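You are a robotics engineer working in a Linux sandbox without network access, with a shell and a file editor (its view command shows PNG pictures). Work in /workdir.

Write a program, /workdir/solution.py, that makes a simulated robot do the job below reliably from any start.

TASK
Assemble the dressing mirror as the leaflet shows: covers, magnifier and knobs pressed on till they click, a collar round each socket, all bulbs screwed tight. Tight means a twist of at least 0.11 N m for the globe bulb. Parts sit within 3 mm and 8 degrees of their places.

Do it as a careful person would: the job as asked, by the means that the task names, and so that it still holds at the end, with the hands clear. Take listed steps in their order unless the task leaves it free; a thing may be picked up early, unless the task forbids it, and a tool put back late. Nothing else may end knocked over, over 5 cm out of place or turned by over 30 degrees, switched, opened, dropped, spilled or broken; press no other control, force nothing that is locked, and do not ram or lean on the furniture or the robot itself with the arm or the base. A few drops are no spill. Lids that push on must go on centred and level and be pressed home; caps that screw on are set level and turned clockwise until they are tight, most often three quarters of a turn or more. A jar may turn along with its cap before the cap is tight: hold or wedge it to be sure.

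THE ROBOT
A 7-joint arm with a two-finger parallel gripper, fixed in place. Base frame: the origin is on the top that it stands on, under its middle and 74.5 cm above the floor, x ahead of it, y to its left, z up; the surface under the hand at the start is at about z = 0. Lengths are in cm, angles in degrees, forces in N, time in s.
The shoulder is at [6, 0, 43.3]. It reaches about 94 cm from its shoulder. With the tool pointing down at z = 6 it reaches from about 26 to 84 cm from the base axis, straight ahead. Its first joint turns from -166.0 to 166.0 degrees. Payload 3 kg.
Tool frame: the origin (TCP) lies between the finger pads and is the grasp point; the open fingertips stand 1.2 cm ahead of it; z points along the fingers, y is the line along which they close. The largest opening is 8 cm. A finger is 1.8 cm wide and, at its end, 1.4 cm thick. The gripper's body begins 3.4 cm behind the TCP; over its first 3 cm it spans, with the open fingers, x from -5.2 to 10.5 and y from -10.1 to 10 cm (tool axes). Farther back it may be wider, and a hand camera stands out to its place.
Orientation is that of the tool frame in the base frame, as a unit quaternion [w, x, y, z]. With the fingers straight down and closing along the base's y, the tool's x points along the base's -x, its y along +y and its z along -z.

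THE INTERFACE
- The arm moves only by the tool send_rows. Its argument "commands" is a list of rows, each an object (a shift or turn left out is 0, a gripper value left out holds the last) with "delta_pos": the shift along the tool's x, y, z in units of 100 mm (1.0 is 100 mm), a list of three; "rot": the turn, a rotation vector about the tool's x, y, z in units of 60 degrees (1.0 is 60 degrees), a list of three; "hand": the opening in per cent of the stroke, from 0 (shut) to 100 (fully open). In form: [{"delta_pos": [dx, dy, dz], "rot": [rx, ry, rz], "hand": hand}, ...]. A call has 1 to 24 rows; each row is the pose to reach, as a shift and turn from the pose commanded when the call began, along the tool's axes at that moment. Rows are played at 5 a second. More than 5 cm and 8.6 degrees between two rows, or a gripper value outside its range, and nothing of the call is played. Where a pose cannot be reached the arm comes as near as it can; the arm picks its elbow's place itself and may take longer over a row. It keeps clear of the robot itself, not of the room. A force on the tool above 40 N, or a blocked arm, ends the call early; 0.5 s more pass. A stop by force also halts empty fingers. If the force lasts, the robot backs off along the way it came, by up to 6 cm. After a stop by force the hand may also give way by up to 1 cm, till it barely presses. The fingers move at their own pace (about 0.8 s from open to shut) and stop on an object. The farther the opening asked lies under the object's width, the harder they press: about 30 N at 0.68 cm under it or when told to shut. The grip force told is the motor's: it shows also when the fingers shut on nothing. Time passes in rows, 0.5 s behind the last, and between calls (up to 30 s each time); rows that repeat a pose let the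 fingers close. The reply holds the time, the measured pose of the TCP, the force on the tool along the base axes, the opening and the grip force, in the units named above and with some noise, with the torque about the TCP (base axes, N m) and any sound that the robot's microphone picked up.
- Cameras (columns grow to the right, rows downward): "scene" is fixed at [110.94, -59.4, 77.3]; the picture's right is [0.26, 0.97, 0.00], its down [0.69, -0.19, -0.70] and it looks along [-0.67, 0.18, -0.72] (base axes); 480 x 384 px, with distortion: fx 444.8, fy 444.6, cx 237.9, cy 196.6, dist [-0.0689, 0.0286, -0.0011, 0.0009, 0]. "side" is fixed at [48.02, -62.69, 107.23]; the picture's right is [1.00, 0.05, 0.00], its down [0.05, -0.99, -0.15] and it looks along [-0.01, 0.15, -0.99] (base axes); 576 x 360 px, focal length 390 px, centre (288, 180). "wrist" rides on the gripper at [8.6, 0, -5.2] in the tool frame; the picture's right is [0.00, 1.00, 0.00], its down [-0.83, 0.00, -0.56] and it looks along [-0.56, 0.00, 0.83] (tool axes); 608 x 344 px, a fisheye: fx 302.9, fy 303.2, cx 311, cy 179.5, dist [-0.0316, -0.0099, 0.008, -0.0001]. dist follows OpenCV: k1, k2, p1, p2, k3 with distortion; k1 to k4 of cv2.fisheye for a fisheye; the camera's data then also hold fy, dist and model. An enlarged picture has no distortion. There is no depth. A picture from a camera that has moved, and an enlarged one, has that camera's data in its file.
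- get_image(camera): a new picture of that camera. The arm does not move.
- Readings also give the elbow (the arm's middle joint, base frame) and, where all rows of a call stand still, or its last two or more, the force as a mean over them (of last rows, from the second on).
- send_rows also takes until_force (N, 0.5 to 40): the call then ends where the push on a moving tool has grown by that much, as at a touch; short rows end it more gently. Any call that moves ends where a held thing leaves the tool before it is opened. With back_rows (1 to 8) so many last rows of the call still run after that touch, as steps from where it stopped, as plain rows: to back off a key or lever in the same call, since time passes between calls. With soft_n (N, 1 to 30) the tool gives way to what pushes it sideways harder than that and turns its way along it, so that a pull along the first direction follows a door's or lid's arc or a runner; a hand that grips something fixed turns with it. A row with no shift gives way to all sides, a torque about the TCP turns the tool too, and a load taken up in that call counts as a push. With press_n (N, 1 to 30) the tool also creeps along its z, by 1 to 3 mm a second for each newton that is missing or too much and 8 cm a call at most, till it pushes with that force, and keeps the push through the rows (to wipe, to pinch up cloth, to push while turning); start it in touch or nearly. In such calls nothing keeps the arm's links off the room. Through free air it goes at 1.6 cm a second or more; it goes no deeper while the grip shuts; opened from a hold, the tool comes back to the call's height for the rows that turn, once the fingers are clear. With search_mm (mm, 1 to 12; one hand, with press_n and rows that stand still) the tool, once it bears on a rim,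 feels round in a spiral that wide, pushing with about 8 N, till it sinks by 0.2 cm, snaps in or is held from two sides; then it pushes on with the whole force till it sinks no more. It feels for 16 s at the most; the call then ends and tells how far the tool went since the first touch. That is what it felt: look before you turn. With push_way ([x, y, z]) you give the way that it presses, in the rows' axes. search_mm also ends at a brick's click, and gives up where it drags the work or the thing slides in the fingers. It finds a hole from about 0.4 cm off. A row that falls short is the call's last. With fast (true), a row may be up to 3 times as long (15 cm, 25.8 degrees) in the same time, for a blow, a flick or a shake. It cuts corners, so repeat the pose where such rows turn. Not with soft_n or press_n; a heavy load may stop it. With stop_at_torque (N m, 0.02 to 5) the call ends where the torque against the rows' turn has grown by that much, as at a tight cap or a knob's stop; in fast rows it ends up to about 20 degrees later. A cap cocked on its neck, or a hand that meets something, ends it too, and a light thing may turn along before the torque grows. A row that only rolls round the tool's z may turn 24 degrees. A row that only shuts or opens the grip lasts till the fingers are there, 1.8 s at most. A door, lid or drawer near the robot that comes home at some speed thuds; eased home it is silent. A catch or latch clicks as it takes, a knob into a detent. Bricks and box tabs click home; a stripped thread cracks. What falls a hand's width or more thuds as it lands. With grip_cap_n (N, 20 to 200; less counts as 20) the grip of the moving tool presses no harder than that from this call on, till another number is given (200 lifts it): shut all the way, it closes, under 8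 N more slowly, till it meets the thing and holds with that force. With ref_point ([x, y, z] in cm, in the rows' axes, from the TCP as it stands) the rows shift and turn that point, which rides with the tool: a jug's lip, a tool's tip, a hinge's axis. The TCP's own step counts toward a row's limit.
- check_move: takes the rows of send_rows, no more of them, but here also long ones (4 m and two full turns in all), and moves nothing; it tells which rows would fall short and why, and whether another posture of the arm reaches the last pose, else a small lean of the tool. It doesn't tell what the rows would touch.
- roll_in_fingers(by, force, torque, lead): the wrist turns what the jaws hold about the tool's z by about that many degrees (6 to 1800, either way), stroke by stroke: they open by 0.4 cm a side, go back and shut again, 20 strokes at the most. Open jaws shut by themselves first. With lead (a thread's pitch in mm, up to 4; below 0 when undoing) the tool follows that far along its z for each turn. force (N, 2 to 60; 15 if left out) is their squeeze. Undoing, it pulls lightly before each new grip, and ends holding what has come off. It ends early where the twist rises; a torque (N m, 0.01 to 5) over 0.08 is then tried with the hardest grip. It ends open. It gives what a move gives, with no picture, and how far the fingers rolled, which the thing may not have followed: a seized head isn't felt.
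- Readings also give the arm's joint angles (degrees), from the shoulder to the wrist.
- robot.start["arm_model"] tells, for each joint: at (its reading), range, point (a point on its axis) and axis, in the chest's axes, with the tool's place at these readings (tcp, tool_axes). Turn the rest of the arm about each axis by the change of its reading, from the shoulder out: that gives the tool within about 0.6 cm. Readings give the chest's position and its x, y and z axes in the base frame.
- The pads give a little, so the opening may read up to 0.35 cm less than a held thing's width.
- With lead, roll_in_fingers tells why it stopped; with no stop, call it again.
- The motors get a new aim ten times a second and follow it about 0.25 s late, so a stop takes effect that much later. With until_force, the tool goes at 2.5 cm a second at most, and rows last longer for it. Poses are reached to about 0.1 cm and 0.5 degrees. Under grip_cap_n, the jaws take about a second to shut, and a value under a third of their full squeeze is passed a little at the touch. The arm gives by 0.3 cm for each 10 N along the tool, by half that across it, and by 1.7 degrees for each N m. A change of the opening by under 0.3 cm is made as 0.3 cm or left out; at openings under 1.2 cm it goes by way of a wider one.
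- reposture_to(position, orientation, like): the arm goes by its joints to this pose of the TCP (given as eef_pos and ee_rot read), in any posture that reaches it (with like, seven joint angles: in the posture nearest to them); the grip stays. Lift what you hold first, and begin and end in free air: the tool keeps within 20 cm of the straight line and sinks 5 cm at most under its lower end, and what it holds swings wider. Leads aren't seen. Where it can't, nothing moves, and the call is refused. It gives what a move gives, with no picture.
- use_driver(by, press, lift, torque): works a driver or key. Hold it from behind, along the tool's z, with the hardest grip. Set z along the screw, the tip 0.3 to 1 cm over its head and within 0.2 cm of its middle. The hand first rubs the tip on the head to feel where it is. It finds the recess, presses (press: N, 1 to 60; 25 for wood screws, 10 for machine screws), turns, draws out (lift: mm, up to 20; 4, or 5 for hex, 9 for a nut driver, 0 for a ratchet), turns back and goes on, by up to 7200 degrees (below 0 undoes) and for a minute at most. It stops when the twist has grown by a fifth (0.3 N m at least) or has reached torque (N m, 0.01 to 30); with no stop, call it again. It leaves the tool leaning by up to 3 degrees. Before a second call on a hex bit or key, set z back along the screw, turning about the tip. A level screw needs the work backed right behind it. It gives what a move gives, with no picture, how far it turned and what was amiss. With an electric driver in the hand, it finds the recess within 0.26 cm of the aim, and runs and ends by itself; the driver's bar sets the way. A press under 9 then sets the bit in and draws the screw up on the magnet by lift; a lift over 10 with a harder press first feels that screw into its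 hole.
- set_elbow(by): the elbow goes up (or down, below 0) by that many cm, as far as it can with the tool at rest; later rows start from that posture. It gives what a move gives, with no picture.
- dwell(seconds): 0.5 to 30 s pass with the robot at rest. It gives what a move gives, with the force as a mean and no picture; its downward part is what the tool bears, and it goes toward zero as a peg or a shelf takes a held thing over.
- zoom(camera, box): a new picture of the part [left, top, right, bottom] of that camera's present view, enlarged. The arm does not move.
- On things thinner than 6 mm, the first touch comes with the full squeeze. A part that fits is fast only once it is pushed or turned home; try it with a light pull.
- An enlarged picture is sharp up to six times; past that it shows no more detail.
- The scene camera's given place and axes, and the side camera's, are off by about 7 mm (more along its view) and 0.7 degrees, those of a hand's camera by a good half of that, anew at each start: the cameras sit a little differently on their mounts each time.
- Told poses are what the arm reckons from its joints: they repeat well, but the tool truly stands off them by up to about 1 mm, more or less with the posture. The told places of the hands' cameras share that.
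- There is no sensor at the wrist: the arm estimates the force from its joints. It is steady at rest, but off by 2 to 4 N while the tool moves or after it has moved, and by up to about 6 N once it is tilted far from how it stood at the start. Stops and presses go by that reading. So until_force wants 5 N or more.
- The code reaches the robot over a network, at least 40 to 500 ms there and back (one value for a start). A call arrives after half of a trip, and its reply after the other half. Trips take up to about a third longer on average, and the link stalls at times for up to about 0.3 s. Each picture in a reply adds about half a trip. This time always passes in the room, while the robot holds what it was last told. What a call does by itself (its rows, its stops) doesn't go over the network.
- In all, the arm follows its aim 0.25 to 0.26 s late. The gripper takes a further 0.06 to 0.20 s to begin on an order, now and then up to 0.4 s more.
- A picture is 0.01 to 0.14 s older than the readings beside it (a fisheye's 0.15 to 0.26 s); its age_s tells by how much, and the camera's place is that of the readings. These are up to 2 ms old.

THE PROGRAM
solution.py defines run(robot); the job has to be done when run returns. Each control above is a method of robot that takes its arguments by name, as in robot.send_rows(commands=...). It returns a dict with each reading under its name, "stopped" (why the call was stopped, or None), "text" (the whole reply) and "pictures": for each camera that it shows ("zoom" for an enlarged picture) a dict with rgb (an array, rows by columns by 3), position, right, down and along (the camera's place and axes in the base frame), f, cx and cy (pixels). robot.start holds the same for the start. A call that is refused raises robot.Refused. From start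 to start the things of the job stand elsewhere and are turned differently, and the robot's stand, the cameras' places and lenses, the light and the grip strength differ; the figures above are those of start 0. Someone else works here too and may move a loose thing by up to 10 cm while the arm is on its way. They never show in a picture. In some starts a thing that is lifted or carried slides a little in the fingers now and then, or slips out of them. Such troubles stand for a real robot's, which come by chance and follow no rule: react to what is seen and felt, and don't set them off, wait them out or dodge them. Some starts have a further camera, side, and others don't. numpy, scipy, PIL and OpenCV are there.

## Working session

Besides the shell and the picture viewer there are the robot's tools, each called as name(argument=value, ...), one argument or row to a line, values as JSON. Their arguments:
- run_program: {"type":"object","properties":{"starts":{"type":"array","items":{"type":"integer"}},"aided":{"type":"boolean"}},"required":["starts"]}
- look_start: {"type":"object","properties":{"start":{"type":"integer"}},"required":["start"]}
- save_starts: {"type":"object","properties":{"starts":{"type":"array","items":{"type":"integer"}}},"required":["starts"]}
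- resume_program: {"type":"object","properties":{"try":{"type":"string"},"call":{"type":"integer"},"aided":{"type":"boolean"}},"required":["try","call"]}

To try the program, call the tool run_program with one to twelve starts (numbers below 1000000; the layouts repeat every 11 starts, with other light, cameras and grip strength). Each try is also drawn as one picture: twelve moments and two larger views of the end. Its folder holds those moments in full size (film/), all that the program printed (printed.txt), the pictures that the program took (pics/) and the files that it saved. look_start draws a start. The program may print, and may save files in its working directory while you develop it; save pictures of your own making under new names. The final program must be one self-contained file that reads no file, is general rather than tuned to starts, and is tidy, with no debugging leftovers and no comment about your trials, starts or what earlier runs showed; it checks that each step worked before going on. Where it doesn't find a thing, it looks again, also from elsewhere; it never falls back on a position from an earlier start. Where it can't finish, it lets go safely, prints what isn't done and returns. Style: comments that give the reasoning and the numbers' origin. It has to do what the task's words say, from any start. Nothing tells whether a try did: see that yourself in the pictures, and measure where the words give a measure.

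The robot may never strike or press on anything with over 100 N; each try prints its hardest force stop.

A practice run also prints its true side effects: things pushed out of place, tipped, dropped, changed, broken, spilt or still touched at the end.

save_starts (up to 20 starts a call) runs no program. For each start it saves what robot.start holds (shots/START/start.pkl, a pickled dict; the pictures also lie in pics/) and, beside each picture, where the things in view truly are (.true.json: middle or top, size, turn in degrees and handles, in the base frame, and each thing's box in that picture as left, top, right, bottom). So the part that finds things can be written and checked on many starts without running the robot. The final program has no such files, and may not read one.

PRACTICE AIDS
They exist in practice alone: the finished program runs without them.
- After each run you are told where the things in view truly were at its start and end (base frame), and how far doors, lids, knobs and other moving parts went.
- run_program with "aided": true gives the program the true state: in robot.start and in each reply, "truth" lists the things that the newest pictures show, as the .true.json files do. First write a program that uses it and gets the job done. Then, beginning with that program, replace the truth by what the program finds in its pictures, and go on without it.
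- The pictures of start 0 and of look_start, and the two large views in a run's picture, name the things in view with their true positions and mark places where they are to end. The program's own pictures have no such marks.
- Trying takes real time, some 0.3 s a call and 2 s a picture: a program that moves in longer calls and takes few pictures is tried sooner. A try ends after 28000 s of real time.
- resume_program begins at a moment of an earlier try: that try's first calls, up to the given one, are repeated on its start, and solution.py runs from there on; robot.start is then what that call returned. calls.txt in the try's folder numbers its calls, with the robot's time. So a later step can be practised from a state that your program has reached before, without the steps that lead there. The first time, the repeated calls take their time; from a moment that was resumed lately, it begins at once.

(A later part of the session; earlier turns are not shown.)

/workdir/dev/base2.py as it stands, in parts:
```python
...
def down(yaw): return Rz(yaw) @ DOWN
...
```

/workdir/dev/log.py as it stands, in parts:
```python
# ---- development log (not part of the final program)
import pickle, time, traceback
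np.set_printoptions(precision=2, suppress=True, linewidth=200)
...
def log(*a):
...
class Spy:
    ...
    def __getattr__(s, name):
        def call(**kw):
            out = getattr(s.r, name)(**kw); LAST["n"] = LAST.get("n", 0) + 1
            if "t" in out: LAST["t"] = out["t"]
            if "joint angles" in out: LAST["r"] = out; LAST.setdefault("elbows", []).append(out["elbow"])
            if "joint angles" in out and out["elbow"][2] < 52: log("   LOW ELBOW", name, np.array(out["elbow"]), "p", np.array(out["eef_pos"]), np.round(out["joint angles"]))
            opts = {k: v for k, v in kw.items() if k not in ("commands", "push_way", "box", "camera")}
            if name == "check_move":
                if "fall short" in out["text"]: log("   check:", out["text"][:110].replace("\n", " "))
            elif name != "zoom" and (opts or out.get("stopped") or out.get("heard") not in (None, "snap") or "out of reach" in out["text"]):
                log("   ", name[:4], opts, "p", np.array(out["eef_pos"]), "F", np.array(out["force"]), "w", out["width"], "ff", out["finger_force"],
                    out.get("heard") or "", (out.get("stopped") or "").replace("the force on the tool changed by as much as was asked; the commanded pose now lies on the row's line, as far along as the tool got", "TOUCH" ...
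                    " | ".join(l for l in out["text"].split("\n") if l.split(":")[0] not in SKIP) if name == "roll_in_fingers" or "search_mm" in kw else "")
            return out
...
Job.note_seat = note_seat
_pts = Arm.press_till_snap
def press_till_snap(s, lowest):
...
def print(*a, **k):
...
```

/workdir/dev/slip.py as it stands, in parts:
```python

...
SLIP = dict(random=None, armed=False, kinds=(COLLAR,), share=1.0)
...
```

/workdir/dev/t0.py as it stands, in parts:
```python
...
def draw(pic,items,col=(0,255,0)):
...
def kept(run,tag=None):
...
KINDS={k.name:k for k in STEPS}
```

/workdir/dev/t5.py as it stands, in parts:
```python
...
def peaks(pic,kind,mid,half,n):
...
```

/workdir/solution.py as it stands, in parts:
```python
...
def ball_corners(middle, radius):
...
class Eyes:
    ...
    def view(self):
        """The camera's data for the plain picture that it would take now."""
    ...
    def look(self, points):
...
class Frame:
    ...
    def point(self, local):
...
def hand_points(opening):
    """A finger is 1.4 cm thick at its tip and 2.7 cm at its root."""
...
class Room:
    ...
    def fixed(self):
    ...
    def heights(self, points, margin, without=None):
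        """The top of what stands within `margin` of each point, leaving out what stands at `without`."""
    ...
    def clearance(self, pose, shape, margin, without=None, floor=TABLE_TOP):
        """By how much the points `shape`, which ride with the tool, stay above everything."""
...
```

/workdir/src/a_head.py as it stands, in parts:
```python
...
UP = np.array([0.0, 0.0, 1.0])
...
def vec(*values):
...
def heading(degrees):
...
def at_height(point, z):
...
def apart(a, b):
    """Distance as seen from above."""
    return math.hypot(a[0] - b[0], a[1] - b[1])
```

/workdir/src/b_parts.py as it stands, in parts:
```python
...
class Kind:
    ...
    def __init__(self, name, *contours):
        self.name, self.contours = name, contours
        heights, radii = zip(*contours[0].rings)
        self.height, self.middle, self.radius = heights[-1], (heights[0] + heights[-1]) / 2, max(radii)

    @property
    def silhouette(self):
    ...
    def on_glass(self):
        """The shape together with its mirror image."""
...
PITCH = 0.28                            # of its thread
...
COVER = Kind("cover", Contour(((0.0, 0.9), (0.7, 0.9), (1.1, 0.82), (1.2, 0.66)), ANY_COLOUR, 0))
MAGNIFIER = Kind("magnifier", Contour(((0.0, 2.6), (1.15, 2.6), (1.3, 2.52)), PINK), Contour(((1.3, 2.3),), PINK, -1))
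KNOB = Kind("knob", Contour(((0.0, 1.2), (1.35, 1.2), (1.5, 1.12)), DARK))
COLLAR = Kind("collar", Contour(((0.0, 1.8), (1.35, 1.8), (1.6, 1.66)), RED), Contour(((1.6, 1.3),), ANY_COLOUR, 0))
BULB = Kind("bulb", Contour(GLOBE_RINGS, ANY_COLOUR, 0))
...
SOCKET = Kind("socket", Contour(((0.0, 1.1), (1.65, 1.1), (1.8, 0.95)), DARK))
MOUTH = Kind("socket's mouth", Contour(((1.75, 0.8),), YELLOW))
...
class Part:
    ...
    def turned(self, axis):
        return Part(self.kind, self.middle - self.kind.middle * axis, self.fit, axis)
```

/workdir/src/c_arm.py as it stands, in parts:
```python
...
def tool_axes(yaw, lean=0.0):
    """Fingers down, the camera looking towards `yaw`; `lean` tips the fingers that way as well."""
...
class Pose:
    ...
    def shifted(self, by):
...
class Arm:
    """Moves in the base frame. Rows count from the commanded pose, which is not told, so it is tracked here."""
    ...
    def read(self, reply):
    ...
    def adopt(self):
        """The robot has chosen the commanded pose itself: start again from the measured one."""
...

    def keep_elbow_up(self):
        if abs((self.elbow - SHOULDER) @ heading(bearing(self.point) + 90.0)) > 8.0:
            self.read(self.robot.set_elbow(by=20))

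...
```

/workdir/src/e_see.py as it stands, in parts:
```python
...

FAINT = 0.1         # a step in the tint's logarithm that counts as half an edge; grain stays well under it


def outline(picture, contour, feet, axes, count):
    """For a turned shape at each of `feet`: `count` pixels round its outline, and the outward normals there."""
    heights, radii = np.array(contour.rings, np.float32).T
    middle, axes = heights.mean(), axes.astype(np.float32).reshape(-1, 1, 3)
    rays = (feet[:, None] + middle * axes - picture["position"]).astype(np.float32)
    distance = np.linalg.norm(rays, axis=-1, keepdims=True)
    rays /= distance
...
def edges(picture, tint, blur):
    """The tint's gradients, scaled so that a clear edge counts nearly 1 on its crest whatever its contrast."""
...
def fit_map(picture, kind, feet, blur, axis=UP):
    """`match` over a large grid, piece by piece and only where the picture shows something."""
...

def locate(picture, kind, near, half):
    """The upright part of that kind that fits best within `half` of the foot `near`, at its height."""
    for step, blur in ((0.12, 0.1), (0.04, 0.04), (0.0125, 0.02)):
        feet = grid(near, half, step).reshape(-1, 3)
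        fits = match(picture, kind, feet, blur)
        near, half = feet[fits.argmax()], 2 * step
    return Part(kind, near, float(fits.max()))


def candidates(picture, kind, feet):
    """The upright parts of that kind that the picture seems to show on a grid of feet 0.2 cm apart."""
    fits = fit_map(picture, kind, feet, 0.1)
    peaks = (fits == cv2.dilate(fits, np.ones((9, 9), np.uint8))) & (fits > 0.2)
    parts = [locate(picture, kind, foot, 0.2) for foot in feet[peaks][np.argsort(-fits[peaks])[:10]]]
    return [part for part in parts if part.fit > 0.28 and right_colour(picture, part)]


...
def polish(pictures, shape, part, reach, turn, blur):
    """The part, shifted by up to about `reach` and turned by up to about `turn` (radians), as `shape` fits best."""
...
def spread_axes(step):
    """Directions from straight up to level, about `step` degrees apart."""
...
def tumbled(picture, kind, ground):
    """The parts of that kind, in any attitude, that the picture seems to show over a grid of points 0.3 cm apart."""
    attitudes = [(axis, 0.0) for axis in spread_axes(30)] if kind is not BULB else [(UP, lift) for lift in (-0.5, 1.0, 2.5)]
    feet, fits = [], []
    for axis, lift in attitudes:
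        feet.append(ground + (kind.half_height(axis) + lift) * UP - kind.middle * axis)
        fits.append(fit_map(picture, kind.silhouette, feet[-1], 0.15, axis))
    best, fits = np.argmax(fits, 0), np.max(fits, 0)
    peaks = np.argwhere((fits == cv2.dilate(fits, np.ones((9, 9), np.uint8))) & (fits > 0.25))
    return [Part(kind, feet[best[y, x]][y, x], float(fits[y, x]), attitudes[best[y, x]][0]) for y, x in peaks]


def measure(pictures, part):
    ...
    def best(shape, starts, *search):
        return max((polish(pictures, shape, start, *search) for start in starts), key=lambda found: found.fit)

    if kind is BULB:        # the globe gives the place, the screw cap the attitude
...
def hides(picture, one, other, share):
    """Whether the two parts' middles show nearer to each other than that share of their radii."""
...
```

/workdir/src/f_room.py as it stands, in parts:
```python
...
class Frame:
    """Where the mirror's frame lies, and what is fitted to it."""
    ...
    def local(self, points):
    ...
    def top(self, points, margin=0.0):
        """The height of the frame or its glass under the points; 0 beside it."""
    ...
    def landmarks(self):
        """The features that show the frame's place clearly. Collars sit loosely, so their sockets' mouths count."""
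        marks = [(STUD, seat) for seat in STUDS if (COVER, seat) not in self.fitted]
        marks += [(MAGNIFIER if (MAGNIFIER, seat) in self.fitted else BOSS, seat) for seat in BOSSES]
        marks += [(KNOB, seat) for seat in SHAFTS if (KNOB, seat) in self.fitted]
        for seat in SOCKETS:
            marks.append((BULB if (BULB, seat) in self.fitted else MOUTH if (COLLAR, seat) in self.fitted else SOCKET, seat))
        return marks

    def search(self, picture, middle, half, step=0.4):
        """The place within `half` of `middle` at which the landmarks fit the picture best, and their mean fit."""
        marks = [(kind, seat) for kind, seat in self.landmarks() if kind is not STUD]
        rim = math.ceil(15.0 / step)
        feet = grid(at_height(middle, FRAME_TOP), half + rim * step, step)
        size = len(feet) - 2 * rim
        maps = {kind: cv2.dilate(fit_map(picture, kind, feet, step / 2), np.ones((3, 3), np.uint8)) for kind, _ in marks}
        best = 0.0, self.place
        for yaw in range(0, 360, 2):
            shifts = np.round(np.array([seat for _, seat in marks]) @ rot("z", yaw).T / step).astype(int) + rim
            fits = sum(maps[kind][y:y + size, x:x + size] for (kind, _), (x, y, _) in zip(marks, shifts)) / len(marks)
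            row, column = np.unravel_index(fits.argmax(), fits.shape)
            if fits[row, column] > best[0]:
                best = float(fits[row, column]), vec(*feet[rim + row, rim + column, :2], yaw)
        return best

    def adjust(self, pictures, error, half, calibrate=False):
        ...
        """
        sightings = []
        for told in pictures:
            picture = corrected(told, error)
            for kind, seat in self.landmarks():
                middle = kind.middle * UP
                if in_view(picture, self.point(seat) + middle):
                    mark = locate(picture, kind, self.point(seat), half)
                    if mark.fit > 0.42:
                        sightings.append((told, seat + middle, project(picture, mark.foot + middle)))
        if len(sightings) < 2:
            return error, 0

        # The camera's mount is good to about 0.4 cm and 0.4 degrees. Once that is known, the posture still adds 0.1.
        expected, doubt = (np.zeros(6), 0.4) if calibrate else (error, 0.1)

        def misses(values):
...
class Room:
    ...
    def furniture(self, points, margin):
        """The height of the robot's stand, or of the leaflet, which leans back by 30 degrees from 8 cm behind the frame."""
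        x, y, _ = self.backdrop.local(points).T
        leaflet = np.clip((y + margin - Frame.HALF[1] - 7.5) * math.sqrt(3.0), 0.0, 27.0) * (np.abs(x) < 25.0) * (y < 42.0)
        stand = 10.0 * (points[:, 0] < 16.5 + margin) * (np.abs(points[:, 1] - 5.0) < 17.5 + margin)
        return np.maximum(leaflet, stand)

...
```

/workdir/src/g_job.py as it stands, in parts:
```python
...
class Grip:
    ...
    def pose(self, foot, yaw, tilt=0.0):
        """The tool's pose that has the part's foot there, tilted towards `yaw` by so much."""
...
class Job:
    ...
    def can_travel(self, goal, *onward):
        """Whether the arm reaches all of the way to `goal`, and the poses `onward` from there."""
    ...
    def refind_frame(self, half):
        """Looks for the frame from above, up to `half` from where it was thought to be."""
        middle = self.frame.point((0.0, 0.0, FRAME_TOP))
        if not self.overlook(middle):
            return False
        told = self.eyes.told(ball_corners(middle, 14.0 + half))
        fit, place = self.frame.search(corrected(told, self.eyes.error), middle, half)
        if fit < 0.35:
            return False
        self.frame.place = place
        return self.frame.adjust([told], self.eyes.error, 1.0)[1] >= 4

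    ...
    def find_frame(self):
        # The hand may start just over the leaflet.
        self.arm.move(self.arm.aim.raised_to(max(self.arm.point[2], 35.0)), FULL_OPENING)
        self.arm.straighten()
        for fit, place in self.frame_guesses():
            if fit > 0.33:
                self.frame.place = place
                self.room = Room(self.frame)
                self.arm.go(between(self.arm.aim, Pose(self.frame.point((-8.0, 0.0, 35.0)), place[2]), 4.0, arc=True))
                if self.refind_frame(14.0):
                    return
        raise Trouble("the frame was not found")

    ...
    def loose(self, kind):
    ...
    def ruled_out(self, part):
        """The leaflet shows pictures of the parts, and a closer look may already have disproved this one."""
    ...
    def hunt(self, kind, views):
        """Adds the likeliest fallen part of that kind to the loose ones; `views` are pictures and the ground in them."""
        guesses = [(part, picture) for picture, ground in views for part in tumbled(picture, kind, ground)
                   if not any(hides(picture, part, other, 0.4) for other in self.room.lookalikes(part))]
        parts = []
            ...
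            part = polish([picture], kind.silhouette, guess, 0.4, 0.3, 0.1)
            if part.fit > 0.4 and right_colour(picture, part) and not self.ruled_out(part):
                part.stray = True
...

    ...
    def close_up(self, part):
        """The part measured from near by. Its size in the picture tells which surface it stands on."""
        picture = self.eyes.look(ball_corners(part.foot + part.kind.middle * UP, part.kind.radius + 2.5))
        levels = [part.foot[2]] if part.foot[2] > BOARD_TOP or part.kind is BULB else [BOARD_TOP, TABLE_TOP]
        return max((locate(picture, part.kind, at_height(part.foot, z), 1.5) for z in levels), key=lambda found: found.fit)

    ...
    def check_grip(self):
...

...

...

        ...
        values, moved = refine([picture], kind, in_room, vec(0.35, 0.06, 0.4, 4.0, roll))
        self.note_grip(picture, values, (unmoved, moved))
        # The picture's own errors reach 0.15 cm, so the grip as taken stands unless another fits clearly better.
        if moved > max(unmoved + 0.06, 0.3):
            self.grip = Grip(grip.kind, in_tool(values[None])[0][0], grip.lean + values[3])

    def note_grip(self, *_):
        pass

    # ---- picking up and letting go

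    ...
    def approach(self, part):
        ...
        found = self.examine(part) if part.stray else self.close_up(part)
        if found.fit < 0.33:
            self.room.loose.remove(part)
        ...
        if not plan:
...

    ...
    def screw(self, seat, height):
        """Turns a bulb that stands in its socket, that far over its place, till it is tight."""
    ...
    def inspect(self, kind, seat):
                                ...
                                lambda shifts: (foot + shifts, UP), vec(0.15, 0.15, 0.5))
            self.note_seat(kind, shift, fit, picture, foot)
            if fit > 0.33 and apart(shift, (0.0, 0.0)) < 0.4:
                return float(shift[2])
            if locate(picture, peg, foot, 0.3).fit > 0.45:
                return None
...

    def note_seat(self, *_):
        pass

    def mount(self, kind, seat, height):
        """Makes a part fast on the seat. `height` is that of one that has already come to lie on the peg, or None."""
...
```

```bash
cd /workdir && cp -r src /tmp/src_before_tidy && python3 - <<'E'
def sub(path, old, new):
    s = open(path).read(); assert s.count(old) == 1, (path, old, s.count(old)); open(path, "w").write(s.replace(old, new))
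P="src/e_see.py"
sub(P, '''FAINT = 0.1         # a step in the tint's logarithm that counts as half an edge; grain stays well under it
''', '''FAINT = 0.1         # a step in the tint's logarithm that counts as half an edge; grain stays well under it

# A fit is the share of an outline that lies on clear edges. Blur, shadows and neighbours take away up to half of
# a true one, a coarse grid some more; wood grain and reflections make up about a fifth by chance.
CHANCE = 0.2
LIKELY = 0.28       # worth a closer look
SEEN = 0.33         # enough for a thing where it is expected
SURE = 0.41         # enough to measure by, or for a thing where none is expected
''')
sub(P, "(fits > 0.2)\n", "(fits > CHANCE)\n")
sub(P, "part.fit > 0.28 and", "part.fit > LIKELY and")
sub(P, '''    attitudes = [(axis, 0.0) for axis in spread_axes(30)] if kind is not BULB else [(UP, lift) for lift in (-0.5, 1.0, 2.5)]
''', '''    if kind is BULB:        # a globe looks the same in any attitude, but it may lie, lean or stand in the tray
        attitudes = [(UP, lift) for lift in (-0.5, 1.0, 2.5)]
    else:
        attitudes = [(axis, 0.0) for axis in spread_axes(30)]
''')
sub(P, '''    peaks = np.argwhere((fits == cv2.dilate(fits, np.ones((9, 9), np.uint8))) & (fits > 0.25))
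    return [Part(kind, feet[best[y, x]][y, x], float(fits[y, x]), attitudes[best[y, x]][0]) for y, x in peaks]
''', '''    return [Part(kind, feet[best[y, x]][y, x], float(fits[y, x]), attitudes[best[y, x]][0])
            for y, x in np.argwhere(peaks(fits))]
''')
sub(P, '''    peaks = (fits == cv2.dilate(fits, np.ones((9, 9), np.uint8))) & (fits > CHANCE)
    parts = [locate(picture, kind, foot, 0.2) for foot in feet[peaks][np.argsort(-fits[peaks])[:10]]]
''', '''    best = peaks(fits)
    parts = [locate(picture, kind, foot, 0.2) for foot in feet[best][np.argsort(-fits[best])[:10]]]
''')
sub(P, '''def locate(picture''', '''def peaks(fits):
    return (fits == cv2.dilate(fits, np.ones((9, 9), np.uint8))) & (fits > CHANCE)


def locate(picture''')
P="src/f_room.py"
sub(P, "mark.fit > 0.42", "mark.fit > SURE")
sub(P, '''            marks.append((BULB if (BULB, seat) in self.fitted else MOUTH if (COLLAR, seat) in self.fitted else SOCKET, seat))
''', '''            socket = MOUTH if (COLLAR, seat) in self.fitted else SOCKET
            marks.append((BULB if (BULB, seat) in self.fitted else socket, seat))
''')
sub(P, '''        maps = {kind: cv2.dilate(fit_map(picture, kind, feet, step / 2), np.ones((3, 3), np.uint8)) for kind, _ in marks}
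''', '''        maps = {kind: cv2.dilate(fit_map(picture, kind, feet, step / 2), np.ones((3, 3), np.uint8))
                for kind in {kind for kind, _ in marks}}
''')
sub(P, '''        """The height of the robot's stand, or of the leaflet, which leans back by 30 degrees from 8 cm behind the frame."""
        x, y, _ = self.backdrop.local(points).T
        leaflet = np.clip((y + margin - Frame.HALF[1] - 7.5) * math.sqrt(3.0), 0.0, 27.0) * (np.abs(x) < 25.0) * (y < 42.0)
''', '''        """The height of the robot's stand or of the leaflet, both as the pictures show them.

        The leaflet is 27 cm high, and leans back by 30 degrees from 7.5 cm or more behind the frame.
        """
        x, y, _ = self.backdrop.local(points).T
        slope = (y + margin - Frame.HALF[1] - 7.5) * math.sqrt(3.0)
        leaflet = np.clip(slope, 0.0, 27.0) * (np.abs(x) < 25.0) * (y < 42.0)
''')
P="src/g_job.py"
sub(P, "        self.note_grip(picture, values, (unmoved, moved))\n", "")
sub(P, "    def note_grip(self, *_):\n        pass\n\n", "")
sub(P, "            self.note_seat(kind, shift, fit, picture, foot)\n", "")
sub(P, "    def note_seat(self, *_):\n        pass\n\n", "")
sub(P, "if fit < 0.35:", "if fit < SEEN:")
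sub(P, "            if fit > 0.33:\n", "            if fit > SEEN:\n")
sub(P, "part.fit > 0.4 and", "part.fit > SURE and")
sub(P, "max(unmoved + 0.06, 0.3)", "max(unmoved + 0.06, SEEN)")
sub(P, "found.fit < 0.33", "found.fit < SEEN")
sub(P, "fit > 0.33 and apart", "fit > SEEN and apart")
sub(P, ".fit > 0.45:", ".fit > SURE:")
E
./build.sh && awk 'length>120{print FILENAME": "FNR": "length": "$0}' src/*.py
```

```text
1373 solution.py
src/g_job.py: 29: 123:         points = np.array([radius * heading(turn) + height * UP for height, radius in rings for turn in range(0, 360, 30)])
src/g_job.py: 92: 121:         """Goes where the camera, which sees from straight down to 50 degrees ahead, has 16 cm round the spot in view."""
src/g_job.py: 186: 126:                 if not (self.ruled_out(part) or any(hides(picture, part, other, 0.8) for other in room.loose + room.fixed())):
src/g_job.py: 198: 121:         """Adds the likeliest fallen part of that kind to the loose ones; `views` are pictures and the ground in them."""
src/g_job.py: 218: 121:                 return min(self.loose(kind), key=lambda part: (part.tries // 2, not part.stray, apart(part.foot, first)))
src/g_job.py: 228: 123:         return max((locate(picture, part.kind, at_height(part.foot, z), 1.5) for z in levels), key=lambda found: found.fit)
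src/g_job.py: 237: 121:                 pictures.append(self.eyes.look(ball_corners(part.middle, part.kind.radius + part.kind.height / 2 + 2.5)))
src/g_job.py: 259: 130:         picture = self.eyes.look(ball_corners(arm.point + arm.axes @ (middle + grip.foot) / 2, kind.radius + kind.height / 2 + 1))
src/g_job.py: 359: 128:         """Where and how to set the held part down. These parts are flat: from a tilt of 50 degrees they tip onto their feet."""
src/g_job.py: 367: 131:             if (lowest.point[2] < pose.point[2] + 3.0 and self.room.clearance(lowest, hand_points(self.arm.width + 1.2), 0.5) > 0.0
src/g_job.py: 433: 125:             if self.room.clearance(pose, shape, 0.25, without=foot) > 0.15 and self.can_travel(pose.shifted(5.0 * UP), pose):
src/g_job.py: 487: 122:             reply = arm.read(self.robot.roll_in_fingers(by=min(360 * turns, 1800), force=15, torque=0.3, lead=10 * PITCH))
```

```bash
cd /workdir && python3 - <<'E'
def sub(path, old, new):
    s = open(path).read(); assert s.count(old) == 1, (path, old, s.count(old)); open(path, "w").write(s.replace(old, new))
P="src/g_job.py"
sub(P, '''        points = np.array([radius * heading(turn) + height * UP for height, radius in rings for turn in range(0, 360, 30)])
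        return self.foot + points @ tool_axes(0.0, self.lean)
''', '''        points = [radius * heading(turn) + height * UP for height, radius in rings for turn in range(0, 360, 30)]
        return self.foot + np.array(points) @ tool_axes(0.0, self.lean)
''')
sub(P, '''        """Goes where the camera, which sees from straight down to 50 degrees ahead, has 16 cm round the spot in view."""
''', '''        """Goes where the camera, which sees from straight down to 50 degrees ahead, covers 16 cm round the spot."""
''')
sub(P, '''                if not (self.ruled_out(part) or any(hides(picture, part, other, 0.8) for other in room.loose + room.fixed())):
                    same = [other for other in before if other.kind is kind and apart(other.foot, part.foot) < 0.4]
                    part.tries, part.stray = (same[0].tries, same[0].stray) if same else (0, self.dropped)
                    room.loose.append(part)
''', '''                if self.ruled_out(part) or any(hides(picture, part, other, 0.8) for other in room.loose + room.fixed()):
                    continue
                same = [other for other in before if other.kind is kind and apart(other.foot, part.foot) < 0.4]
                part.tries, part.stray = (same[0].tries, same[0].stray) if same else (0, self.dropped)
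                room.loose.append(part)
''')
sub(P, '''        """Adds the likeliest fallen part of that kind to the loose ones; `views` are pictures and the ground in them."""
''', '''        """Adds the likeliest fallen part of that kind to the loose ones. A view is a picture and the ground in it."""
''')
sub(P, '''                return min(self.loose(kind), key=lambda part: (part.tries // 2, not part.stray, apart(part.foot, first)))
''', '''                return min(self.loose(kind),
                           key=lambda part: (part.tries // 2, not part.stray, apart(part.foot, first)))
''')
sub(P, '''        picture = self.eyes.look(ball_corners(part.foot + part.kind.middle * UP, part.kind.radius + 2.5))
''', '''        picture = self.eyes.look(ball_corners(part.middle, part.kind.radius + 2.5))
''')
sub(P, '''        return max((locate(picture, part.kind, at_height(part.foot, z), 1.5) for z in levels), key=lambda found: found.fit)
''', '''        return best_of(locate(picture, part.kind, at_height(part.foot, z), 1.5) for z in levels)
''')
sub(P, '''                pictures.append(self.eyes.look(ball_corners(part.middle, part.kind.radius + part.kind.height / 2 + 2.5)))
''', '''                pictures.append(self.eyes.look(ball_corners(part.middle, part.kind.extent + 2.5)))
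''')
sub(P, '''        picture = self.eyes.look(ball_corners(arm.point + arm.axes @ (middle + grip.foot) / 2, kind.radius + kind.height / 2 + 1))
''', '''        picture = self.eyes.look(ball_corners(arm.point + arm.axes @ (middle + grip.foot) / 2, kind.extent + 1.0))
''')
sub(P, '''        """Where and how to set the held part down. These parts are flat: from a tilt of 50 degrees they tip onto their feet."""
''', '''        """Where and how to set the held part down. It is flat: from a tilt of 50 degrees it tips onto its foot."""
''')
sub(P, '''            if (lowest.point[2] < pose.point[2] + 3.0 and self.room.clearance(lowest, hand_points(self.arm.width + 1.2), 0.5) > 0.0
                    and self.can_travel(pose.shifted(4.5 * UP), pose)):
''', '''            clear = self.room.clearance(lowest, hand_points(self.arm.width + 1.2), 0.5) > 0.0
            if clear and lowest.point[2] < pose.point[2] + 3.0 and self.can_travel(pose.shifted(4.5 * UP), pose):
''')
sub(P, '''            if self.room.clearance(pose, shape, 0.25, without=foot) > 0.15 and self.can_travel(pose.shifted(5.0 * UP), pose):
''', '''            clear = self.room.clearance(pose, shape, 0.25, without=foot) > 0.15
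            if clear and self.can_travel(pose.shifted(5.0 * UP), pose):
''')
sub(P, '''            reply = arm.read(self.robot.roll_in_fingers(by=min(360 * turns, 1800), force=15, torque=0.3, lead=10 * PITCH))
            arm.adopt()
            if "torque asked" in (reply["stopped"] or ""):
                return
''', '''            if arm.screw(min(360 * turns, 1800), torque=0.3):
                return
''')
sub("src/c_arm.py", '''    def keep_elbow_up(self):''', '''    def screw(self, degrees, torque):
        """Rolls a bulb clockwise along its thread. Returns whether the twist has reached that torque."""
        reply = self.read(self.robot.roll_in_fingers(by=degrees, force=15, torque=torque, lead=10 * PITCH))
        self.adopt()
        return "torque asked" in (reply["stopped"] or "")

    def keep_elbow_up(self):''')
sub("src/b_parts.py", '''(heights[0] + heights[-1]) / 2, max(radii)
''', '''(heights[0] + heights[-1]) / 2, max(radii)
        self.extent = self.radius + self.height / 2     # from the middle, in any attitude
''')
sub("src/b_parts.py", '''        return Part(self.kind, self.middle - self.kind.middle * axis, self.fit, axis)
''', '''        return Part(self.kind, self.middle - self.kind.middle * axis, self.fit, axis)


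def best_of(parts):
    return max(parts, key=lambda part: part.fit)
''')
sub("src/e_see.py", '''        return max((polish(pictures, shape, start, *search) for start in starts), key=lambda found: found.fit)
''', '''        return best_of(polish(pictures, shape, start, *search) for start in starts)
''')
sub("src/a_head.py", '''    return math.hypot(a[0] - b[0], a[1] - b[1])

''', '''    return math.hypot(a[0] - b[0], a[1] - b[1])
''')

# development log without hooks
s = open("dev/log.py").read()
a = s.index("def note_grip"); b = s.index("_pts = Arm.press_till_snap")
s = s[:a] + '''_refine = refine
def refine(pictures, kind, poses, spread, blur=0.05):
    out = _refine(pictures, kind, poses, spread, blur); caller = sys._getframe(1).f_code.co_name
    if caller == "inspect": log("seated", kind.name, out[0], round(out[1], 2))
    if caller == "check_grip":
        if spread[0] < 0.1: LAST["unmoved"] = out[1]
        else: log("grip", out[0], np.round([LAST["unmoved"], out[1]], 2), "SLID" if out[1] > max(SEEN, LAST["unmoved"] + 0.06) else "")
    return out
''' + s[b:]
s = s.replace("import pickle, time, traceback", "import pickle, sys, time, traceback")
s = s.replace('''out["elbow"][2] < 52: log''', '''out["elbow"][2] < 52 and math.hypot(*out["eef_pos"][:2]) < 60: log''')
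open("dev/log.py", "w").write(s)
E
./build.sh && awk 'length>120{print FILENAME": "FNR": "length": "$0}' src/*.py; python3 -m pyflakes solution.py 2>&1 | head; cat > dev/slipother.py <<'E'
SLIP.update(kinds=(COVER, MAGNIFIER, KNOB), share=1.0)
_fit_so = Job.fit
Job.fit = lambda s, kind, seat, again: None if kind in (COLLAR, BULB) else _fit_so(s, kind, seat, again)
E
./build.sh dev/log.py dev/slip.py dev/slipother.py
```

```text
1384 solution.py
python3.13: No module named pyflakes
1489 solution.py
```

run_program(
  starts=[2,1,8,9],
  aided=true,
)

```text
start 2: the program ran to its end; ended at 595 s after 300 calls; force stops 0; side effects: none; picture: runs/023_start2/film.png
truly, at the start (base frame, cm): dressing mirror frame middle [38.9, -40.3, 2.3], turned 0.0 degrees; socket collar middle [3.5, -36.3, 1.6], turned 0.0 degrees; socket collar middle [11.0, -36.3, 1.6], turned 0.0 degrees; socket collar middle [18.5, -36.3, 1.6], turned 0.0 degrees; socket collar middle [3.5, -29.7, 1.6], turned 0.0 degrees; socket collar middle [11.0, -29.7, 1.6], turned 0.0 degrees; socket collar middle [18.5, -29.7, 1.6], turned 0.0 degrees; globe bulb middle [66.3, -45.4, 4.5], turned -9.0 degrees; globe bulb middle [76.2, -47.0, 4.5], turned -9.0 degrees; globe bulb middle [67.6, -37.5, 4.5], turned -9.0 degrees; globe bulb middle [77.5, -39.1, 4.5], turned -9.0 degrees; globe bulb middle [68.9, -29.6, 4.5], turned -9.0 degrees; globe bulb middle [78.8, -31.2, 4.5], turned -9.0 degrees; dimmer knob middle [2.0, -42.7, 1.6], turned 0.0 degrees; dimmer knob middle [7.5, -42.7, 1.6], turned 0.0 degrees; screw cover middle [4.0, -48.0, 1.4], turned 0.0 degrees
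truly, at the end (base frame, cm): dressing mirror frame middle [38.9, -40.3, 2.3], turned 0.0 degrees; socket collar middle [3.5, -36.3, 1.6], turned 0.0 degrees; socket collar middle [11.0, -36.3, 1.6], turned 0.0 degrees; socket collar middle [18.5, -36.3, 1.6], turned 0.0 degrees; socket collar middle [3.5, -29.7, 1.6], turned 0.0 degrees; socket collar middle [11.0, -29.7, 1.6], turned 0.0 degrees; socket collar middle [18.5, -29.7, 1.6], turned 0.0 degrees; globe bulb middle [66.3, -45.4, 4.5], turned -9.0 degrees; globe bulb middle [76.2, -47.0, 4.5], turned -9.0 degrees; globe bulb middle [67.6, -37.5, 4.5], turned -9.0 degrees; globe bulb middle [77.5, -39.1, 4.5], turned -9.0 degrees; globe bulb middle [68.9, -29.6, 4.5], turned -9.0 degrees; globe bulb middle [78.8, -31.2, 4.5], turned -9.0 degrees; dimmer knob middle [2.0, -42.7, 1.6], turned 0.0 degrees; dimmer knob middle [7.5, -42.7, 1.6], turned 0.0 degrees; screw cover middle [37.5, -37.8, 3.8], turned 0.0 degrees
Trying again: forced drop.
Trying again: forced drop.
Trying again: the cover is not where it was seen.
Trying again: the fingers cannot get at the cover.
Trying again: the cover is not where it was seen.
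Trying again: the cover is not where it was seen.
Trying again: the cover is not where it was seen.
Trying again: the cover is not where it was seen.
Trying again: the fingers cannot get at the cover.
Trying again: the cover is not where it was seen.
Stopped: the cover is not where it was seen.
Not fitted: 1 x cover, 1 x magnifier, 2 x knob, 6 x collar, 6 x bulb
real 633

start 1: the program ran to its end; ended at 872 s after 512 calls; force stops 0; side effects: none; picture: runs/023_start1/film.png
truly, at the start (base frame, cm): dressing mirror frame middle [39.9, -40.2, 2.3], turned -3.0 degrees; socket collar middle [3.3, -39.0, 1.6], turned 0.0 degrees; socket collar middle [10.8, -38.9, 1.6], turned 0.0 degrees; socket collar middle [18.3, -38.9, 1.6], turned 0.0 degrees; socket collar middle [3.3, -32.4, 1.6], turned 0.0 degrees; socket collar middle [10.8, -32.3, 1.6], turned 0.0 degrees; socket collar middle [18.3, -32.3, 1.6], turned 0.0 degrees; globe bulb middle [66.6, -46.5, 4.5], turned -12.0 degrees; globe bulb middle [76.4, -48.5, 4.5], turned -12.0 degrees; globe bulb middle [68.2, -38.6, 4.5], turned -12.0 degrees; globe bulb middle [78.0, -40.6, 4.5], turned -12.0 degrees; globe bulb middle [69.8, -30.8, 4.5], turned -12.0 degrees; globe bulb middle [79.6, -32.8, 4.5], turned -12.0 degrees; dimmer knob middle [1.8, -45.4, 1.6], turned 0.0 degrees; dimmer knob middle [7.3, -45.4, 1.6], turned 0.0 degrees; screw cover middle [3.9, -50.7, 1.4], turned 0.0 degrees
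truly, at the end (base frame, cm): dressing mirror frame middle [39.8, -40.2, 2.3], turned -3.0 degrees; socket collar middle [3.3, -39.0, 1.6], turned 0.0 degrees; socket collar middle [10.8, -38.9, 1.6], turned 0.0 degrees; socket collar middle [18.3, -38.9, 1.6], turned 0.0 degrees; socket collar middle [3.3, -32.4, 1.6], turned 0.0 degrees; socket collar middle [10.8, -32.3, 1.6], turned 0.0 degrees; socket collar middle [18.3, -32.3, 1.6], turned 0.0 degrees; globe bulb middle [66.6, -46.5, 4.5], turned -12.0 degrees; globe bulb middle [76.4, -48.5, 4.5], turned -12.0 degrees; globe bulb middle [68.2, -38.6, 4.5], turned -12.0 degrees; globe bulb middle [78.0, -40.6, 4.5], turned -12.0 degrees; globe bulb middle [69.8, -30.8, 4.5], turned -12.0 degrees; globe bulb middle [79.6, -32.8, 4.5], turned -12.0 degrees; dimmer knob middle [33.6, -48.5, 3.6], turned 0.0 degrees; dimmer knob middle [36.0, -46.5, 4.0], turned -138.0 degrees; screw cover middle [45.3, -31.9, 3.8], turned 5.0 degrees
Trying again: forced drop.
Trying again: the cover is not where it was seen.
Trying again: the cover is not where it was seen.
Trying again: forced drop.
Trying again: forced drop.
Trying again: the knob is not where it was seen.
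Trying again: forced drop.
Trying again: the fingers cannot get at the knob.
Trying again: the fingers cannot get at the knob.
Trying again: the fingers cannot get at the knob.
Trying again: the fingers cannot get at the knob.
Trying again: the fingers cannot get at the knob.
Trying again: the fingers cannot get at the knob.
Trying again: the fingers cannot get at the knob.
Trying again: the fingers cannot get at the knob.
Trying again: the fingers cannot get at the knob.
Stopped: the fingers cannot get at the knob.
Not fitted: 1 x knob, 6 x collar, 6 x bulb
real 827

start 8: the program ran to its end; ended at 696 s after 374 calls; force stops 2, the hardest at 56 N; side effects: none; picture: runs/023_start8/film.png
truly, at the start (base frame, cm): dressing mirror frame middle [38.6, -38.1, 2.3], turned -2.0 degrees; socket collar middle [3.5, -36.3, 1.6], turned 0.0 degrees; socket collar middle [11.0, -36.3, 1.6], turned 0.0 degrees; socket collar middle [18.5, -36.3, 1.6], turned 0.0 degrees; socket collar middle [3.5, -29.7, 1.6], turned 0.0 degrees; socket collar middle [11.0, -29.7, 1.6], turned 0.0 degrees; socket collar middle [18.5, -29.7, 1.6], turned 0.0 degrees; globe bulb middle [68.2, -48.7, 4.5], turned 3.0 degrees; globe bulb middle [78.1, -48.3, 4.5], turned 3.0 degrees; globe bulb middle [67.8, -40.7, 4.5], turned 3.0 degrees; globe bulb middle [77.8, -40.3, 4.5], turned 3.0 degrees; globe bulb middle [67.4, -32.8, 4.5], turned 3.0 degrees; globe bulb middle [77.4, -32.3, 4.5], turned 3.0 degrees; dimmer knob middle [2.0, -42.7, 1.6], turned 0.0 degrees; dimmer knob middle [7.5, -42.7, 1.6], turned 0.0 degrees; screw cover middle [4.0, -48.0, 1.4], turned 0.0 degrees
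truly, at the end (base frame, cm): dressing mirror frame middle [38.6, -38.1, 2.3], turned -2.0 degrees; socket collar middle [3.5, -36.3, 1.6], turned 0.0 degrees; socket collar middle [11.0, -36.3, 1.6], turned 0.0 degrees; socket collar middle [18.5, -36.3, 1.6], turned 0.0 degrees; socket collar middle [3.5, -29.7, 1.6], turned 0.0 degrees; socket collar middle [11.0, -29.7, 1.6], turned 0.0 degrees; socket collar middle [18.5, -29.7, 1.6], turned 0.0 degrees; globe bulb middle [68.2, -48.7, 4.5], turned 3.0 degrees; globe bulb middle [78.1, -48.3, 4.5], turned 3.0 degrees; globe bulb middle [67.8, -40.7, 4.5], turned 3.0 degrees; globe bulb middle [77.8, -40.3, 4.5], turned 3.0 degrees; globe bulb middle [67.4, -32.8, 4.5], turned 3.0 degrees; globe bulb middle [77.4, -32.3, 4.5], turned 3.0 degrees; dimmer knob middle [2.0, -42.7, 1.6], turned 0.0 degrees; dimmer knob middle [7.5, -42.7, 1.6], turned 0.0 degrees; screw cover middle [33.8, -29.3, 3.8], turned -32.0 degrees
Trying again: forced drop.
Trying again: the fingers cannot get at the cover.
Trying again: the cover is not where it was seen.
Trying again: the cover does not go onto its stud.
Trying again: the cover is not where it was seen.
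Trying again: the fingers cannot get at the cover.
Trying again: the fingers cannot get at the cover.
Trying again: the cover does not go onto its stud.
Trying again: the fingers cannot get at the cover.
Trying again: the fingers cannot get at the cover.
Trying again: the fingers cannot get at the cover.
Trying again: the fingers cannot get at the cover.
Trying again: the fingers cannot get at the cover.
Trying again: the fingers cannot get at the cover.
Trying again: the fingers cannot get at the cover.
Trying again: the fingers cannot get at the cover.
Trying again: the fingers cannot get at the cover.
Stopped: the fingers cannot get at the cover.
Not fitted: 1 x cover, 1 x magnifier, 2 x knob, 6 x collar, 6 x bulb
real 785

start 9: the program ran to its end; ended at 707 s after 353 calls; force stops 0; side effects: none; picture: runs/023_start9/film.png
truly, at the start (base frame, cm): dressing mirror frame middle [43.8, -31.1, 2.3], turned 4.0 degrees; socket collar middle [8.5, -31.3, 1.6], turned 0.0 degrees; socket collar middle [16.0, -31.3, 1.6], turned 0.0 degrees; socket collar middle [23.5, -31.3, 1.6], turned 0.0 degrees; socket collar middle [8.5, -24.7, 1.6], turned 0.0 degrees; socket collar middle [16.0, -24.7, 1.6], turned 0.0 degrees; socket collar middle [23.5, -24.7, 1.6], turned 0.0 degrees; globe bulb middle [68.2, -45.8, 4.5], turned -3.0 degrees; globe bulb middle [78.2, -46.4, 4.5], turned -3.0 degrees; globe bulb middle [68.7, -37.8, 4.5], turned -3.0 degrees; globe bulb middle [78.6, -38.4, 4.5], turned -3.0 degrees; globe bulb middle [69.1, -29.8, 4.5], turned -3.0 degrees; globe bulb middle [79.1, -30.5, 4.5], turned -3.0 degrees; dimmer knob middle [7.0, -37.7, 1.6], turned 0.0 degrees; dimmer knob middle [12.5, -37.7, 1.6], turned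 0.0 degrees; screw cover middle [9.0, -43.0, 1.4], turned 0.0 degrees
truly, at the end (base frame, cm): dressing mirror frame middle [43.8, -31.1, 2.3], turned 4.0 degrees; socket collar middle [8.5, -31.3, 1.6], turned 0.0 degrees; socket collar middle [16.0, -31.3, 1.6], turned 0.0 degrees; socket collar middle [20.6, -30.5, 1.6], turned -1.0 degrees; socket collar middle [8.5, -24.7, 1.6], turned 0.0 degrees; socket collar middle [16.0, -24.7, 1.6], turned 0.0 degrees; socket collar middle [23.5, -24.7, 1.6], turned 0.0 degrees; globe bulb middle [68.2, -45.8, 4.5], turned -3.0 degrees; globe bulb middle [78.2, -46.4, 4.5], turned -3.0 degrees; globe bulb middle [68.7, -37.8, 4.5], turned -3.0 degrees; globe bulb middle [78.6, -38.4, 4.5], turned -3.0 degrees; globe bulb middle [69.1, -29.8, 4.5], turned -3.0 degrees; globe bulb middle [79.1, -30.5, 4.5], turned -3.0 degrees; dimmer knob middle [7.0, -37.7, 1.6], turned 0.0 degrees; dimmer knob middle [12.5, -37.7, 1.6], turned 0.0 degrees; screw cover middle [33.6, -36.5, 3.4], turned -1.0 degrees
Trying again: forced drop.
Trying again: the fingers were stopped short of the cover.
Trying again: forced drop.
Trying again: the cover is not where it was seen.
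Trying again: the fingers cannot get at the cover.
Trying again: the cover is not where it was seen.
Trying again: the cover is not where it was seen.
Trying again: the fingers cannot get at the cover.
Trying again: the cover is not where it was seen.
Trying again: the fingers cannot get at the cover.
Trying again: the cover is not where it was seen.
Stopped: the fingers cannot get at the cover.
Not fitted: 1 x cover, 1 x magnifier, 2 x knob, 6 x collar, 6 x bulb
real 853
```

```bash
cd /workdir && for s in 2 9 8; do echo "== $s"; grep -E "FORCED|examine|hunt|PLAN.*NONE|PRINT|survey|standing|limit" runs/023_start$s/log.txt | sed -E 's/(bul|col|kno|mag)[0-9]+ ?//g; s/Trying again: //; s/array//g; s/np.float64//g; s/  +/ /g' | awk '{$2="";print}' | cut -c1-120 | sed -n 3,40p | grep -v "hunt cover \[\]" | head -27; done
```

```text
== 2
69.7  FORCED DROP cover [-26.1 -6.73 7.32]
69.7  PRINT forced drop.
75.7  survey [ 12.93 -47.08] cov44 cov37?
96.2  examine cover [ 9.51 -48.19 0.85] fit 0.64 tilt 0 moved [ 0.15 -0.12 0.05]
155.3  FORCED DROP cover [2.63 6.1 9.1 ]
155.3  PRINT forced drop.
161.4  survey [ 41.54 -34.31] cov42^?
178.9  examine cover [ 37.14 -37.9 1.82] fit 0.3 tilt 67 moved [ 0.38 0.07 -1.75]
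189.0  hunt cover [(([ 52.57, -32.32, 1.45]), 0.45, 45)]
189.0  survey [ 37.25 -37.74] cov45^?
189.0  PRINT the cover is not where it was seen.
214.0  examine cover [ 51.72 -33.29 0.09] fit 0.42 tilt 45 moved [-1.05 -0.6 -0.93]
214.0  PLAN cover r 56.6 NONE
214.0  PRINT the fingers cannot get at the cover.
236.6  examine cover [ 51.85 -32.9 1.08] fit 0.33 tilt 38 moved [0.02 0.21 1.03]
246.7  survey [ 51.72 -33.29] cov29^?
246.7  PRINT the cover is not where it was seen.
265.8  examine cover [ 41.18 -36.37 4.13] fit 0.27 tilt 58 moved [-0.12 -2.66 0.65]
276.0  survey [ 41.25 -33.21]
276.0  PRINT the cover is not where it was seen.
296.4  survey [ 9.02 -50.41]
308.6  survey [ 9.05 -30.41]
322.5  hunt cover [(([ 52.33, -31.07, 1.35]), 0.45, 114)]
322.5  survey [ 39.03 -46.45] cov45^?
343.4  examine cover [ 53.84 -30.62 2.62] fit 0.22 tilt 88 moved [0.99 0.75 1.3 ]
353.9  survey [ 51.78 -31.07] cov29^?
353.9  PRINT the cover is not where it was seen.
== 9
54.9  FORCED DROP cover [-11.43 0.59 8.49]
54.9  PRINT forced drop.
60.0  hunt bulb []
60.0  survey [ 32.37 -31.28] cov48 cov37?
78.6  examine cover [ 29.52 -34.1 -0. ] fit 0.69 tilt 0 moved [ 0.44 0.01 -0.8 ]
91.7  PRINT the fingers were stopped short of the cover.
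105.7  examine cover [ 29.51 -34.1 -0.02] fit 0.67 tilt 0 moved [-0. -0.01 -0.02]
154.9  FORCED DROP cover [-5.57 -1.61 8.61]
154.9  PRINT forced drop.
161.2  hunt collar []
161.2  hunt bulb []
161.2  survey [ 38.31 -33.14] cov32^?
182.2  examine cover [ 33.54 -36.13 1.87] fit 0.25 tilt 39 moved [-0.34 0.31 -1.06]
191.2  hunt bulb []
191.2  survey [ 33.51 -36.51] ?
191.2  PRINT the cover is not where it was seen.
212.3  hunt bulb []
212.3  survey [ 14.55 -43.14] ?
224.5  hunt bulb []
224.5  survey [ 13.13 -23.19] ?
239.0  hunt bulb []
239.0  survey [ 44.19 -37.03] ?
254.4  hunt bulb []
254.4  survey [ -3.83 -38.43] ?
269.7  hunt cover [(([ 57.24, -31.12, 1.44]), 0.44, 55)]
269.7  hunt bulb []
269.7  survey [ 43.2 -23.07] ? cov44^?
== 8
53.2  FORCED DROP cover [-5. 8.62 9.29]
53.2  PRINT forced drop.
58.2  survey [ 33.8 -29.34] cov48 cov30^?
71.8  examine cover [ 32.8 -31.13 2.67] fit 0.33 tilt 42 moved [ 0.27 -0.3 -0.68]
71.8  PLAN cover r 41.1 NONE
71.8  PRINT the fingers cannot get at the cover.
91.3  examine cover [ 32.76 -31.05 2.56] fit 0.26 tilt 60 moved [ 0.1 -0.02 -0.26]
100.6  survey [ 32.8 -31.13] cov48
100.6  PRINT the cover is not where it was seen.
117.0  survey [ 8.22 -47.09] cov38
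127.0  survey [ 8.85 -27.1 ] cov38
203.5  PRINT the cover does not go onto its stud.
224.2  hunt cover [(([ 4.49, -47.96, 1.4 ]), 0.36, 0), (([ 3.59, -47.63, 1.91]), 0.48, 89)]
224.2  survey [ 8.22 -47.09] cov36? cov48^?
241.2  examine cover [ 3.99 -47.93 0.74] fit 0.0 tilt 0 moved [-0.5 0.03 -0.06]
250.6  hunt cover [(([ 3.26, -47.97, 2.33]), 0.54, 61)]
250.6  survey [ 4.49 -47.96] cov54^?
250.6  PRINT the cover is not where it was seen.
268.7  survey [ 8.2 -47.1]
279.1  survey [ 8.82 -27.11]
290.5  hunt cover [(([ 52.27, -46.2 , 0.97]), 0.44, 35)]
290.5  survey [ 38.31 -44.04] cov44?
306.8  examine cover [ 50.54 -46.06 0.68] fit 0.46 tilt 33 moved [-1.96 -0.08 0.21]
306.8  PLAN cover r 64.1 NONE
306.8  PRINT the fingers cannot get at the cover.
321.9  hunt cover [(([ 50.3 , -46.29, 1.18]), 0.44, 33), (([ 3.52, -47.7 , 1.87]), 0.45, 85)]
321.9  survey [ 8.24 -47.08] cov44? cov45^?
```

```bash
cd /workdir && cat > dev/x7.py <<'E'
exec(open('/workdir/dev/t0.py').read())
import re
ims=[]
for run,idx in (('023_start2',1),('023_start9',2),('023_start8',0),('023_start1',-1)):
    K=kept(run,'measure')
    groups=[]
    for k in K:
        if groups and groups[-1][0]['t']==k['t']: groups[-1].append(k)
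        else: groups.append([k])
    g=groups[idx]; kind=KINDS[g[0]['kind']]
    place=[l for l in open(f'/workdir/runs/{run}/log.txt') if ' adjust ' in l][2]
    fr=Frame(np.array(re.findall(r'\[([^\]]*)\]',place)[0].split(),float))
    guess=g[0]['guess']; z=float(fr.top(guess)); foot=at_height(guess,z)
    res=[]
    for shape in (kind.silhouette,kind.silhouette.on_glass()):
        v,fit=refine(g,shape,lambda s:(foot+s*(1,1,0),UP),vec(1.5,1.5,1.0),0.1)
        f2=foot+v*(1,1,0)
        v,fit=refine(g,shape,lambda s:(f2+s*(1,1,0),UP),vec(.2,.2,1.0),0.06)
        res.append((f2+v*(1,1,0),round(fit,2)))
    print(run,kind.name,'guess',guess,'free',g[0]['foot'],round(g[0]['fit'],2),res)
    for k in g:
        im=draw(k,[(kind,k['foot'],k['axis'])],(255,0,0)); im=draw(dict(k,rgb=im),[(kind,res[0][0])])
        ims.append(cv2.resize(im,(300,300)))
cv2.imwrite('/workdir/pics/x7.png',np.vstack([np.hstack(ims[:4]),np.hstack(ims[4:8])])[...,::-1])
E
python3 dev/x7.py; grep -E "limit|lined|search_mm" runs/023_start8/log.txt | cut -c1-150 | head -12
```

```text
023_start2 cover guess [ 37.25 -37.74   3.2 ] free [ 37.14 -37.9    1.82] 0.3 [(array([ 37.57, -37.9 ,   3.2 ]), 0.29), (array([ 37.58, -37.89,   3.2 ]), 0.49)]
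023_start9 cover guess [ 33.51 -36.51   2.8 ] free [ 33.54 -36.13   1.87] 0.25 [(array([ 33.55, -36.55,   2.8 ]), 0.44), (array([ 34.24, -39.64,   2.8 ]), 0.25)]
023_start8 cover guess [ 32.54 -31.23   3.2 ] free [ 32.8  -31.13   2.67] 0.33 [(array([ 32.84, -31.24,   3.2 ]), 0.25), (array([ 32.82, -31.24,   3.2 ]), 0.41)]
023_start1 knob guess [ 35.6  -45.88   3.92] free [ 35.6  -45.88   3.88] 0.37 [(array([ 36.07, -46.33,   2.8 ]), 0.11), (array([ 36.09, -46.33,   2.8 ]), 0.11)]
 153.2 #104 lined (-5.0, 8.6, 3.2) turn 0 lean 0.0 seat pose [ 33.78 -29.29   4.76] off [-0.02 -0.04] joints [-28.  30.  -9. 146.  47.   6. -81.]
 173.4 #106     send {'press_n': 10, 'search_mm': 4.0} p [ 33.7  -29.4    5.63] F [-0.6  0.9  4.7] w 1.71 ff 27.1    the tool went since the first tou
 181.4 #114 lined (-5.0, 8.6, 3.2) turn 0 lean 0.0 seat pose [ 33.78 -29.31   4.76] off [-0.04 -0.08] joints [-30.  30.  -7. 147.  45.   5. -79.]
 201.4 #116     send {'press_n': 10, 'search_mm': 4.0} p [ 33.8  -29.28   5.64] F [-2.4 -2.7  6. ] w 1.71 ff 27.4    the tool went since the first tou
 383.1 #212 lined (-5.0, 8.6, 3.2) turn 0 lean 0.0 seat pose [ 33.75 -29.32   4.76] off [-0.01 -0.  ] joints [-39.  29.  -2. 149.  23.   3. -62.]
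 396.5 #214     send {'press_n': 10, 'search_mm': 4.0} p [ 34.18 -29.28   4.89] F [-1.7  0.6  1.7] w 1.71 ff 26.8  stopped in row 6: it sank and bears
 404.5 #221     send {} p [ 34.22 -29.3    4.45] F [-2.6 -0.7 12.1] w 1.71 ff 27.5  stopped in row 3: the force on the tool passed its limit at 56 N (
 412.2 #229 lined (-5.0, 8.6, 3.2) turn 0 lean 0.0 seat pose [ 33.78 -29.3    4.76] off [0.   0.01] joints [-41.  29.  -1. 149.  21.   2. -61.]
 422.7 #231     send {'press_n': 10, 'search_mm': 4.0} p [ 34.12 -29.29   4.42] F [-1.9  1.6  1.6] w 1.71 ff 27.4  stopped in row 6: it sank and bears
 472.5 #260 lined (-5.0, 8.6, 3.2) turn 0 lean 0.0 seat pose [ 33.76 -29.3    4.74] off [0.03 0.  ] joints [-41.  29.  -2. 149.  18.   2. -58.]
 477.8 #262     send {'press_n': 10, 'search_mm': 4.0} p [ 33.76 -29.17   5.66] F [-1.2 -0.8  0.6] w 1.72 ff 27.4  stopped in row 6: the force on the 
 484.5 #269 lined (-5.0, 8.6, 3.2) turn 0 lean 0.0 seat pose [ 33.77 -29.28   4.74] off [ 0.02 -0.04] joints [-42.  29.  -1. 150.  17.   2. -58.]
```

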